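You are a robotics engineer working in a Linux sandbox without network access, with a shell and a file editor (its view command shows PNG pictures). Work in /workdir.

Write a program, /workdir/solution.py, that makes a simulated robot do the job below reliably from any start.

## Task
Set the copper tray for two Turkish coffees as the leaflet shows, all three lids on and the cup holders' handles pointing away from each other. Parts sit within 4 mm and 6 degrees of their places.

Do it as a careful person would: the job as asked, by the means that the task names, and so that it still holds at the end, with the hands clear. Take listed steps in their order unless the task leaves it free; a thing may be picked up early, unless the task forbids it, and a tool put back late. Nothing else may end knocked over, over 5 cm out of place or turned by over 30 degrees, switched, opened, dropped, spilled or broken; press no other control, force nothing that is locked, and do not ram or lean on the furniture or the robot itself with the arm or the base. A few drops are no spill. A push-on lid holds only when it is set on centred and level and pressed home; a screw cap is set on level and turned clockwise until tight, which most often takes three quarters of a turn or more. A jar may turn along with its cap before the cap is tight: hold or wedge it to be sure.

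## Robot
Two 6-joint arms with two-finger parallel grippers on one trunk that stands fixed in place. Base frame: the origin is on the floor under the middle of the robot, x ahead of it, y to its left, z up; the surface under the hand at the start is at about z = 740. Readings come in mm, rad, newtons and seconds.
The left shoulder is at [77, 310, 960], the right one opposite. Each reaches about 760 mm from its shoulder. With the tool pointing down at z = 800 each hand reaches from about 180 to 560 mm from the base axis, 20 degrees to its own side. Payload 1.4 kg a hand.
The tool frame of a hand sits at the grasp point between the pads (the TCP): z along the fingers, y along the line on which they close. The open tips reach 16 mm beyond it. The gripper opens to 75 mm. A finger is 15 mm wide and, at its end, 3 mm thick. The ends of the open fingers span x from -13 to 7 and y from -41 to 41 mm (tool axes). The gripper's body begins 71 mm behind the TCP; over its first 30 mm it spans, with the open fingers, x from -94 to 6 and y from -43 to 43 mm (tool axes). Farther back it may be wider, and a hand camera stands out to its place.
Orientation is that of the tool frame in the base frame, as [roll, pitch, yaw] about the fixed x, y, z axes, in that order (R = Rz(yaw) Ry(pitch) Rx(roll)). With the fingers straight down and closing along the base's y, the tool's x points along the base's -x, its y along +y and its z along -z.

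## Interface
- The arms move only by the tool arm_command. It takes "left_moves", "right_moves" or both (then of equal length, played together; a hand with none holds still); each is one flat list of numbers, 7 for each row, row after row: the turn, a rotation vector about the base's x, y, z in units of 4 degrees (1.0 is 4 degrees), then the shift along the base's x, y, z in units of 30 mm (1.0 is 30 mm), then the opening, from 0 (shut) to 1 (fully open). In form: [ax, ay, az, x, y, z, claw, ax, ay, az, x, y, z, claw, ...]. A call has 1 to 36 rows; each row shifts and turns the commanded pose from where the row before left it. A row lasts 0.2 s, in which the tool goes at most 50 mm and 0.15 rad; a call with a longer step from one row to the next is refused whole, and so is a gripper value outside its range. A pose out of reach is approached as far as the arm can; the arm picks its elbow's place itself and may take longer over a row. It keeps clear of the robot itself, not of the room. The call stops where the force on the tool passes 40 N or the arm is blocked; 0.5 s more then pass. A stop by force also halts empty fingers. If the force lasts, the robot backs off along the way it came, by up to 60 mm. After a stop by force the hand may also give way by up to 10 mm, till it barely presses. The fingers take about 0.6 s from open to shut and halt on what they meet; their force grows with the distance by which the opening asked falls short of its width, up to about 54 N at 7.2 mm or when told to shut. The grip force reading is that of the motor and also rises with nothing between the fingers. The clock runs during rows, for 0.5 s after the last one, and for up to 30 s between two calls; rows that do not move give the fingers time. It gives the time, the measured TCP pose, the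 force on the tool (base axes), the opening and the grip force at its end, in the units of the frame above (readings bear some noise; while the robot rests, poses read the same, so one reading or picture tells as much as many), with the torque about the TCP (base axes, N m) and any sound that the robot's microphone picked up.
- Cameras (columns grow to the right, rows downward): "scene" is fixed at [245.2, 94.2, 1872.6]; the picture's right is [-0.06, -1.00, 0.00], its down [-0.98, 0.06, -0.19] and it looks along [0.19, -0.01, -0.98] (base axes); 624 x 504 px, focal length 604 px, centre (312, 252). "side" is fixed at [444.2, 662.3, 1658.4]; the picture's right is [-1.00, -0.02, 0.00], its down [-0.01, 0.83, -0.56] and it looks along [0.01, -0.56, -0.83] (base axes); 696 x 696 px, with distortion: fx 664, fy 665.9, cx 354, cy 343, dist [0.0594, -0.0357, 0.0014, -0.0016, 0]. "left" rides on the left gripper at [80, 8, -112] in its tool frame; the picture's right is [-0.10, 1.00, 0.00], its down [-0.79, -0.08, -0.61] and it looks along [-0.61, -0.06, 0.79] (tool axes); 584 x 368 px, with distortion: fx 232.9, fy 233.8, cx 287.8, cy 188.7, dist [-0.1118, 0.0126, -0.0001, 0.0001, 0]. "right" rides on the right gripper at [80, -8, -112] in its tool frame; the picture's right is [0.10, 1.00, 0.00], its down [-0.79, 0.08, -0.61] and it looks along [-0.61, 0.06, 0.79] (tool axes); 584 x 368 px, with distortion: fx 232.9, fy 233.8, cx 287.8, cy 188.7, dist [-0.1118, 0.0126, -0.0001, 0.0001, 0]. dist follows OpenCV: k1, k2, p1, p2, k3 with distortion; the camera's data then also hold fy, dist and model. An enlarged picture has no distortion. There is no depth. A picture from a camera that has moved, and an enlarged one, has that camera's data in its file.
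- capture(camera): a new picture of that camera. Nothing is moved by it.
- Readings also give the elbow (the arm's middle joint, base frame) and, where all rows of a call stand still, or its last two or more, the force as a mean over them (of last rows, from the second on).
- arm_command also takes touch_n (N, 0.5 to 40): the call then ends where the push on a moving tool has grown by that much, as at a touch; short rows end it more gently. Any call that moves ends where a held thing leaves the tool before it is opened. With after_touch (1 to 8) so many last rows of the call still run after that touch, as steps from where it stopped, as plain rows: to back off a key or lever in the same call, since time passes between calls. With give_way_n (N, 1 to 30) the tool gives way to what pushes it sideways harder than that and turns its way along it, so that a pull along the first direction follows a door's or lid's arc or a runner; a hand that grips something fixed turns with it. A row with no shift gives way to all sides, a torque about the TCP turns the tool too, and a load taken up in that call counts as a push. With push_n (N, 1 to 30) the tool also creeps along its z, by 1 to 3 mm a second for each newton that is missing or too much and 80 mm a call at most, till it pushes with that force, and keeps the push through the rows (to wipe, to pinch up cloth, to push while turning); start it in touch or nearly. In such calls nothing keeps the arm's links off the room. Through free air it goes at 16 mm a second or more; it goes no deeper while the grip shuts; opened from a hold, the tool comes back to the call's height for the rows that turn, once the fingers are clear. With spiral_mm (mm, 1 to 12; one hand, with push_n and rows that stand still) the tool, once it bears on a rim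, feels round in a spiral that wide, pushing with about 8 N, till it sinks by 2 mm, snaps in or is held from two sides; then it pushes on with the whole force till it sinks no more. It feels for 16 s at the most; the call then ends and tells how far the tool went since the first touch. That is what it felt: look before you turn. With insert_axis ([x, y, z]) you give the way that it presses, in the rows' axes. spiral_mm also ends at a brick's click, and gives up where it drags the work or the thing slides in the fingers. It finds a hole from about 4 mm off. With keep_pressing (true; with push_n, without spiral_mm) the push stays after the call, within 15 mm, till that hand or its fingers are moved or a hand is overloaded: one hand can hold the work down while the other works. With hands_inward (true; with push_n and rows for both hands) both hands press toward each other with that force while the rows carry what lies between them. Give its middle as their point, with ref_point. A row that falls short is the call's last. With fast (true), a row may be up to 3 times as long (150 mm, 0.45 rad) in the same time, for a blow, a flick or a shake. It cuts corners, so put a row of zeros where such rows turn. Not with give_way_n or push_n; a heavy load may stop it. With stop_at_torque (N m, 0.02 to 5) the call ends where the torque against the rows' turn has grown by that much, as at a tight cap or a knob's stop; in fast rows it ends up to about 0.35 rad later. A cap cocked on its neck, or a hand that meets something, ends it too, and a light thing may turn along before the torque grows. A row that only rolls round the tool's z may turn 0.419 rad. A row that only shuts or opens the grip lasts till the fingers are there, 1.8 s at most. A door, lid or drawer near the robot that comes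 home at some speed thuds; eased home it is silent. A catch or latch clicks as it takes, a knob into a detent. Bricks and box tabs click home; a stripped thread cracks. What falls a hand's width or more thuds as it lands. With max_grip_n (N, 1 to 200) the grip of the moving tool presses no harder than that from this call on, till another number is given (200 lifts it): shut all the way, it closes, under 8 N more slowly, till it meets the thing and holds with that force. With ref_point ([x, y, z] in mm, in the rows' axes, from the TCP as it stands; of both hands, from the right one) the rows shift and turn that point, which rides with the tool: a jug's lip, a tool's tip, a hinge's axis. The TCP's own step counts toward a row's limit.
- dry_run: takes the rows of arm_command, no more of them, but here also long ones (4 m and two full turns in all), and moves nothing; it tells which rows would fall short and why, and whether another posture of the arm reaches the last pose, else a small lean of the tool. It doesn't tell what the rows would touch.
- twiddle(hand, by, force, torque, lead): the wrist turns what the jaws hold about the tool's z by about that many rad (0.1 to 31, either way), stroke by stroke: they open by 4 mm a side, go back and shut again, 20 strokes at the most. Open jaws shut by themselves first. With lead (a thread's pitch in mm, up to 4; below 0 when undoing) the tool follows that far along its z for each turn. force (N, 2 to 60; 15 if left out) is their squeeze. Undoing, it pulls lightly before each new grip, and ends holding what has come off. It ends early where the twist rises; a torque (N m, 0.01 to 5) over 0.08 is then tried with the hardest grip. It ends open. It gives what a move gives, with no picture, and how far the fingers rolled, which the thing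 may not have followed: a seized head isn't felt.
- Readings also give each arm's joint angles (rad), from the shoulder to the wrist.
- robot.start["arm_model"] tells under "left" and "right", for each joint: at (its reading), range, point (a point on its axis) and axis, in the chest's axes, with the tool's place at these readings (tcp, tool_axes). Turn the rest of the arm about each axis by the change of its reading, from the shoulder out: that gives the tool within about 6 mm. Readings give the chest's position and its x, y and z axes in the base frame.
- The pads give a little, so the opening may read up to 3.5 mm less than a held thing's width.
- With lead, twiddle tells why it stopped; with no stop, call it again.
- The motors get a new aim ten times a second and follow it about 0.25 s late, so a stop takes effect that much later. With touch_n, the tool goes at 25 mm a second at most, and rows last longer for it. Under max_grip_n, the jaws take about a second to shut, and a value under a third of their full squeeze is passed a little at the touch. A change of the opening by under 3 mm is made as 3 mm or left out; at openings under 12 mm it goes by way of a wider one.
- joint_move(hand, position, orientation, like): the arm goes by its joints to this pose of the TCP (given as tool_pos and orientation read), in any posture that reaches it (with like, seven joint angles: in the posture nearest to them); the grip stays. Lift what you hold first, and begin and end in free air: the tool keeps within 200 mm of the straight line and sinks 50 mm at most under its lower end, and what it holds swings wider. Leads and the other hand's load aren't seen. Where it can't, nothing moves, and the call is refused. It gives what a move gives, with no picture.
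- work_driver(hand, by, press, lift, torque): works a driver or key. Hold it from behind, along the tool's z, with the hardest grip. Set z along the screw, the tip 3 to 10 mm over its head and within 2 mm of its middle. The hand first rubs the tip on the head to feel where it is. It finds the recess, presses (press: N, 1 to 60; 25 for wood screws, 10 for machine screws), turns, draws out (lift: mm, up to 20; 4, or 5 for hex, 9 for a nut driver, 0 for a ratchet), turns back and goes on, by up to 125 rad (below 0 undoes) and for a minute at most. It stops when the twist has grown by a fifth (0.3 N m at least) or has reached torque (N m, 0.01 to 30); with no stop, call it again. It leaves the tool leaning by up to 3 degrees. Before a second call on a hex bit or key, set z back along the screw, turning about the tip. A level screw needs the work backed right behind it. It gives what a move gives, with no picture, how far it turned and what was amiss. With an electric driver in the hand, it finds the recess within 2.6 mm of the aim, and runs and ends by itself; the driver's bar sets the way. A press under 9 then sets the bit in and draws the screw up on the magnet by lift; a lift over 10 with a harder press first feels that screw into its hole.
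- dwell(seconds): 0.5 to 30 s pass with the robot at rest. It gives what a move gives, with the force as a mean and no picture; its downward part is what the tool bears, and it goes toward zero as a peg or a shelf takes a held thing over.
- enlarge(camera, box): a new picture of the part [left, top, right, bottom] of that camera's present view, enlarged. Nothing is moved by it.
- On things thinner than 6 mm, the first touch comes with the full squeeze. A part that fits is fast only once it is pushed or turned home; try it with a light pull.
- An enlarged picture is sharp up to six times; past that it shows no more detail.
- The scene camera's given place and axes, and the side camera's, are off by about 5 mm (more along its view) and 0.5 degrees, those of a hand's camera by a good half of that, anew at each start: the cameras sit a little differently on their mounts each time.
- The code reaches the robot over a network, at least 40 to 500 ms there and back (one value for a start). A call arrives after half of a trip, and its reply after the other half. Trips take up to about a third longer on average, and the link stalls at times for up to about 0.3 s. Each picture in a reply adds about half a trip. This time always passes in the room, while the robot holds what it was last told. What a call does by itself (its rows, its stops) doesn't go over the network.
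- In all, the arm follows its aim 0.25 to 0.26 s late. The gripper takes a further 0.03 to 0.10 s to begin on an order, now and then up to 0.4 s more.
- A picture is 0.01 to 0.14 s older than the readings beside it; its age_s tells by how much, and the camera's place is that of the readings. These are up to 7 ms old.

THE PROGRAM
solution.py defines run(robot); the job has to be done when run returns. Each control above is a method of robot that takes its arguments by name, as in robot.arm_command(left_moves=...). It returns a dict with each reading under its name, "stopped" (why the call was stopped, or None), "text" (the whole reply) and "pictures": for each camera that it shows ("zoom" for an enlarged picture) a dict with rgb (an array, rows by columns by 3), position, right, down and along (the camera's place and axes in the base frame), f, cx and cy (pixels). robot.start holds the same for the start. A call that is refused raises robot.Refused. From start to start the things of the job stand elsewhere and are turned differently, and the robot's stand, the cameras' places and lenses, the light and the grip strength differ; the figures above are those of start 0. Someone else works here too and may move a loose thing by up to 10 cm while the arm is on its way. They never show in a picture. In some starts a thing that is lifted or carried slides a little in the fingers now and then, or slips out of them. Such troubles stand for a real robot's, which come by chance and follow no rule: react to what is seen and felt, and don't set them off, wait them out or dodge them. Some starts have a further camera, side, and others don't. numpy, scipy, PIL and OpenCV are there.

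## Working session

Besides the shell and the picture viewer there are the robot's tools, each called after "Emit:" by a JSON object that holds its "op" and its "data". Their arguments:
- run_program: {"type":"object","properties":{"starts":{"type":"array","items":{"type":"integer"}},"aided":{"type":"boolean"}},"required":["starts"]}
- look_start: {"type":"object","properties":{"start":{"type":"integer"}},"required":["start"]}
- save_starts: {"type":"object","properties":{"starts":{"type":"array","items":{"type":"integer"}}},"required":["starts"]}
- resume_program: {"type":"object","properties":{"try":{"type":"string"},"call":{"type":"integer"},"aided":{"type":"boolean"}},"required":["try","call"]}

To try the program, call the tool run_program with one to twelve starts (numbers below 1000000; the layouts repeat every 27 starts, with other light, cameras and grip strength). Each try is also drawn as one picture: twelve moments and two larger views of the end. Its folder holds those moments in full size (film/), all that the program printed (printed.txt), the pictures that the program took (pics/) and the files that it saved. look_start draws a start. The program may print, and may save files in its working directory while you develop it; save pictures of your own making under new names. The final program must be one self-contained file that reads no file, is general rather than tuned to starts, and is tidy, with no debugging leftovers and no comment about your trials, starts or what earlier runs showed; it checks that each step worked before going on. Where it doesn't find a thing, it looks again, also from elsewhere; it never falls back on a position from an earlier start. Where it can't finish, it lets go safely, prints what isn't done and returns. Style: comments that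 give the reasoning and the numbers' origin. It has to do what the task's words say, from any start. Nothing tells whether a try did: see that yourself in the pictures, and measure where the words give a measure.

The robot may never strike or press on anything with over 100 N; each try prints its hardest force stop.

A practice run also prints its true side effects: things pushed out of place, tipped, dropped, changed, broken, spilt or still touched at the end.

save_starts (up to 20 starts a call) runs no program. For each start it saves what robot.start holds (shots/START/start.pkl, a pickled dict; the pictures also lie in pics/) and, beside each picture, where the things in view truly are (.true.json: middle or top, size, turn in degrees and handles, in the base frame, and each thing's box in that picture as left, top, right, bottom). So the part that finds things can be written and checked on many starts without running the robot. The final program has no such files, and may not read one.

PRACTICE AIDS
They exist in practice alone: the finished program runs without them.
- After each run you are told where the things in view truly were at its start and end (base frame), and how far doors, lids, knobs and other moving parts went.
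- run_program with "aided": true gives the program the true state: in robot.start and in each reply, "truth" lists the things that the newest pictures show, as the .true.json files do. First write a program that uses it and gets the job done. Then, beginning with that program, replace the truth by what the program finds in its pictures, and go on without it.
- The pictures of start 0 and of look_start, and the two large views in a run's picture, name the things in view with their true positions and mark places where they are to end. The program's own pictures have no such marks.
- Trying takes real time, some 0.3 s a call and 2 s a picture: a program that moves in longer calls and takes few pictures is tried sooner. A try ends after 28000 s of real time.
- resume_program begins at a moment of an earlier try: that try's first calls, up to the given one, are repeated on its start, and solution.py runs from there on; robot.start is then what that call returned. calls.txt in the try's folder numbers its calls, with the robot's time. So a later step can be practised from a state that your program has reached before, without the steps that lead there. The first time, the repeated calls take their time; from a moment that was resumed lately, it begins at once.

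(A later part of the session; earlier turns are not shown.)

View /workdir/runs/051_start131/film.png

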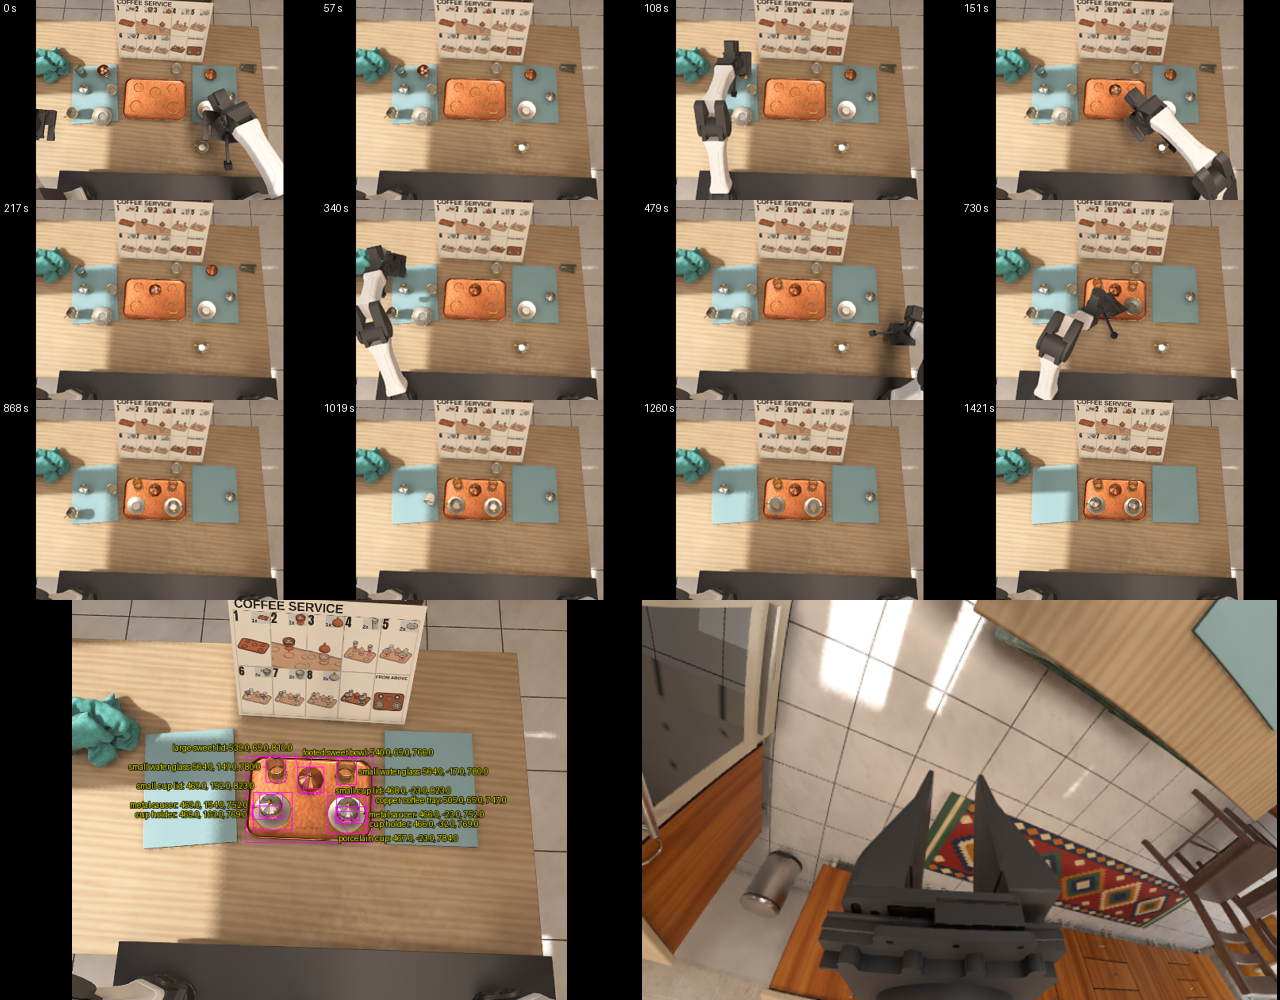

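View /workdir/runs/051_start126/film.png

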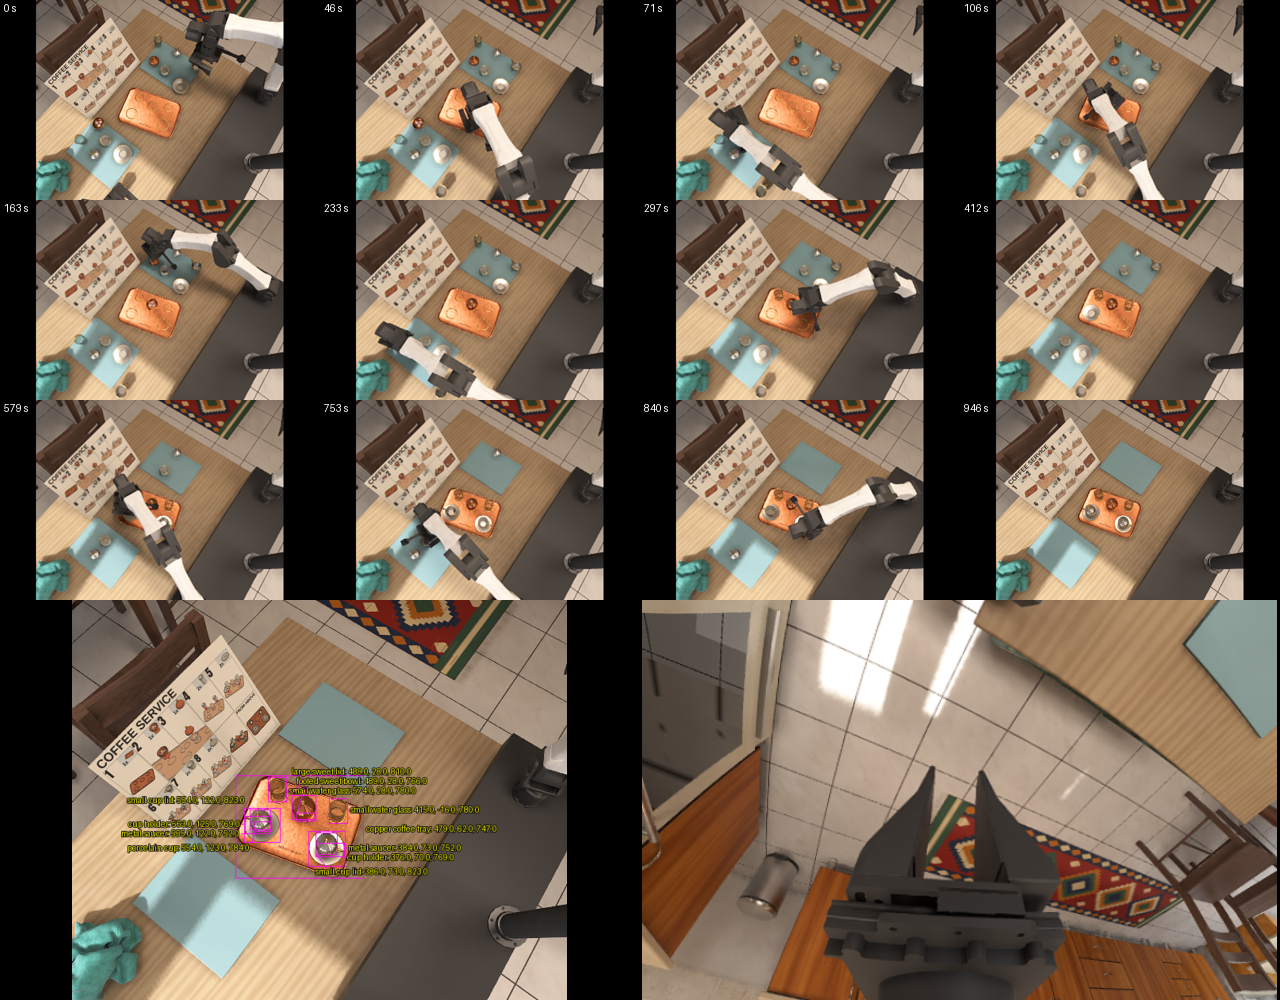

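```bash
cd /workdir; for d in runs/050_start124 runs/051_start131; do echo $d; head -3 $d/calls.txt | cut -c1-200; grep -n -i "left the tool\|thud\|stopped" $d/calls.txt | grep -v -i touch | cut -c1-260 | head -20; ls $d/film; done; echo; grep -n -i -E "open\(|pickle|truth|np\.load|imread|imwrite|\.save|debug|trial|start [0-9]" solution.py | head; grep -n "^import\|^from" solution.py; python -m py_compile solution.py && echo compiles; cmp solution.py runs/051_start132/solution.py && cmp solution.py runs/050_start119/solution.py && echo "same file as tried"
```

```text
runs/050_start124
1 4.7 s arm_command
2 5.8 s joint_move
3 10.2 s arm_command
00_0s.png
01_45s.png
02_98s.png
03_139s.png
04_200s.png
05_286s.png
06_451s.png
07_632s.png
08_781s.png
09_916s.png
10_1141s.png
11_1304s.png
runs/051_start131
1 4.5 s arm_command
2 5.6 s joint_move
3 9.8 s arm_command
00_0s.png
01_57s.png
02_108s.png
03_151s.png
04_217s.png
05_340s.png
06_479s.png
07_730s.png
08_868s.png
09_1019s.png
10_1260s.png
11_1421s.png

9:import math
10:from contextlib import suppress
11:from functools import cached_property, partial
13:import cv2
14:import numpy as np
15:from scipy.linalg import block_diag
16:from scipy.spatial.transform import Rotation
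compiles
same file as tried
```

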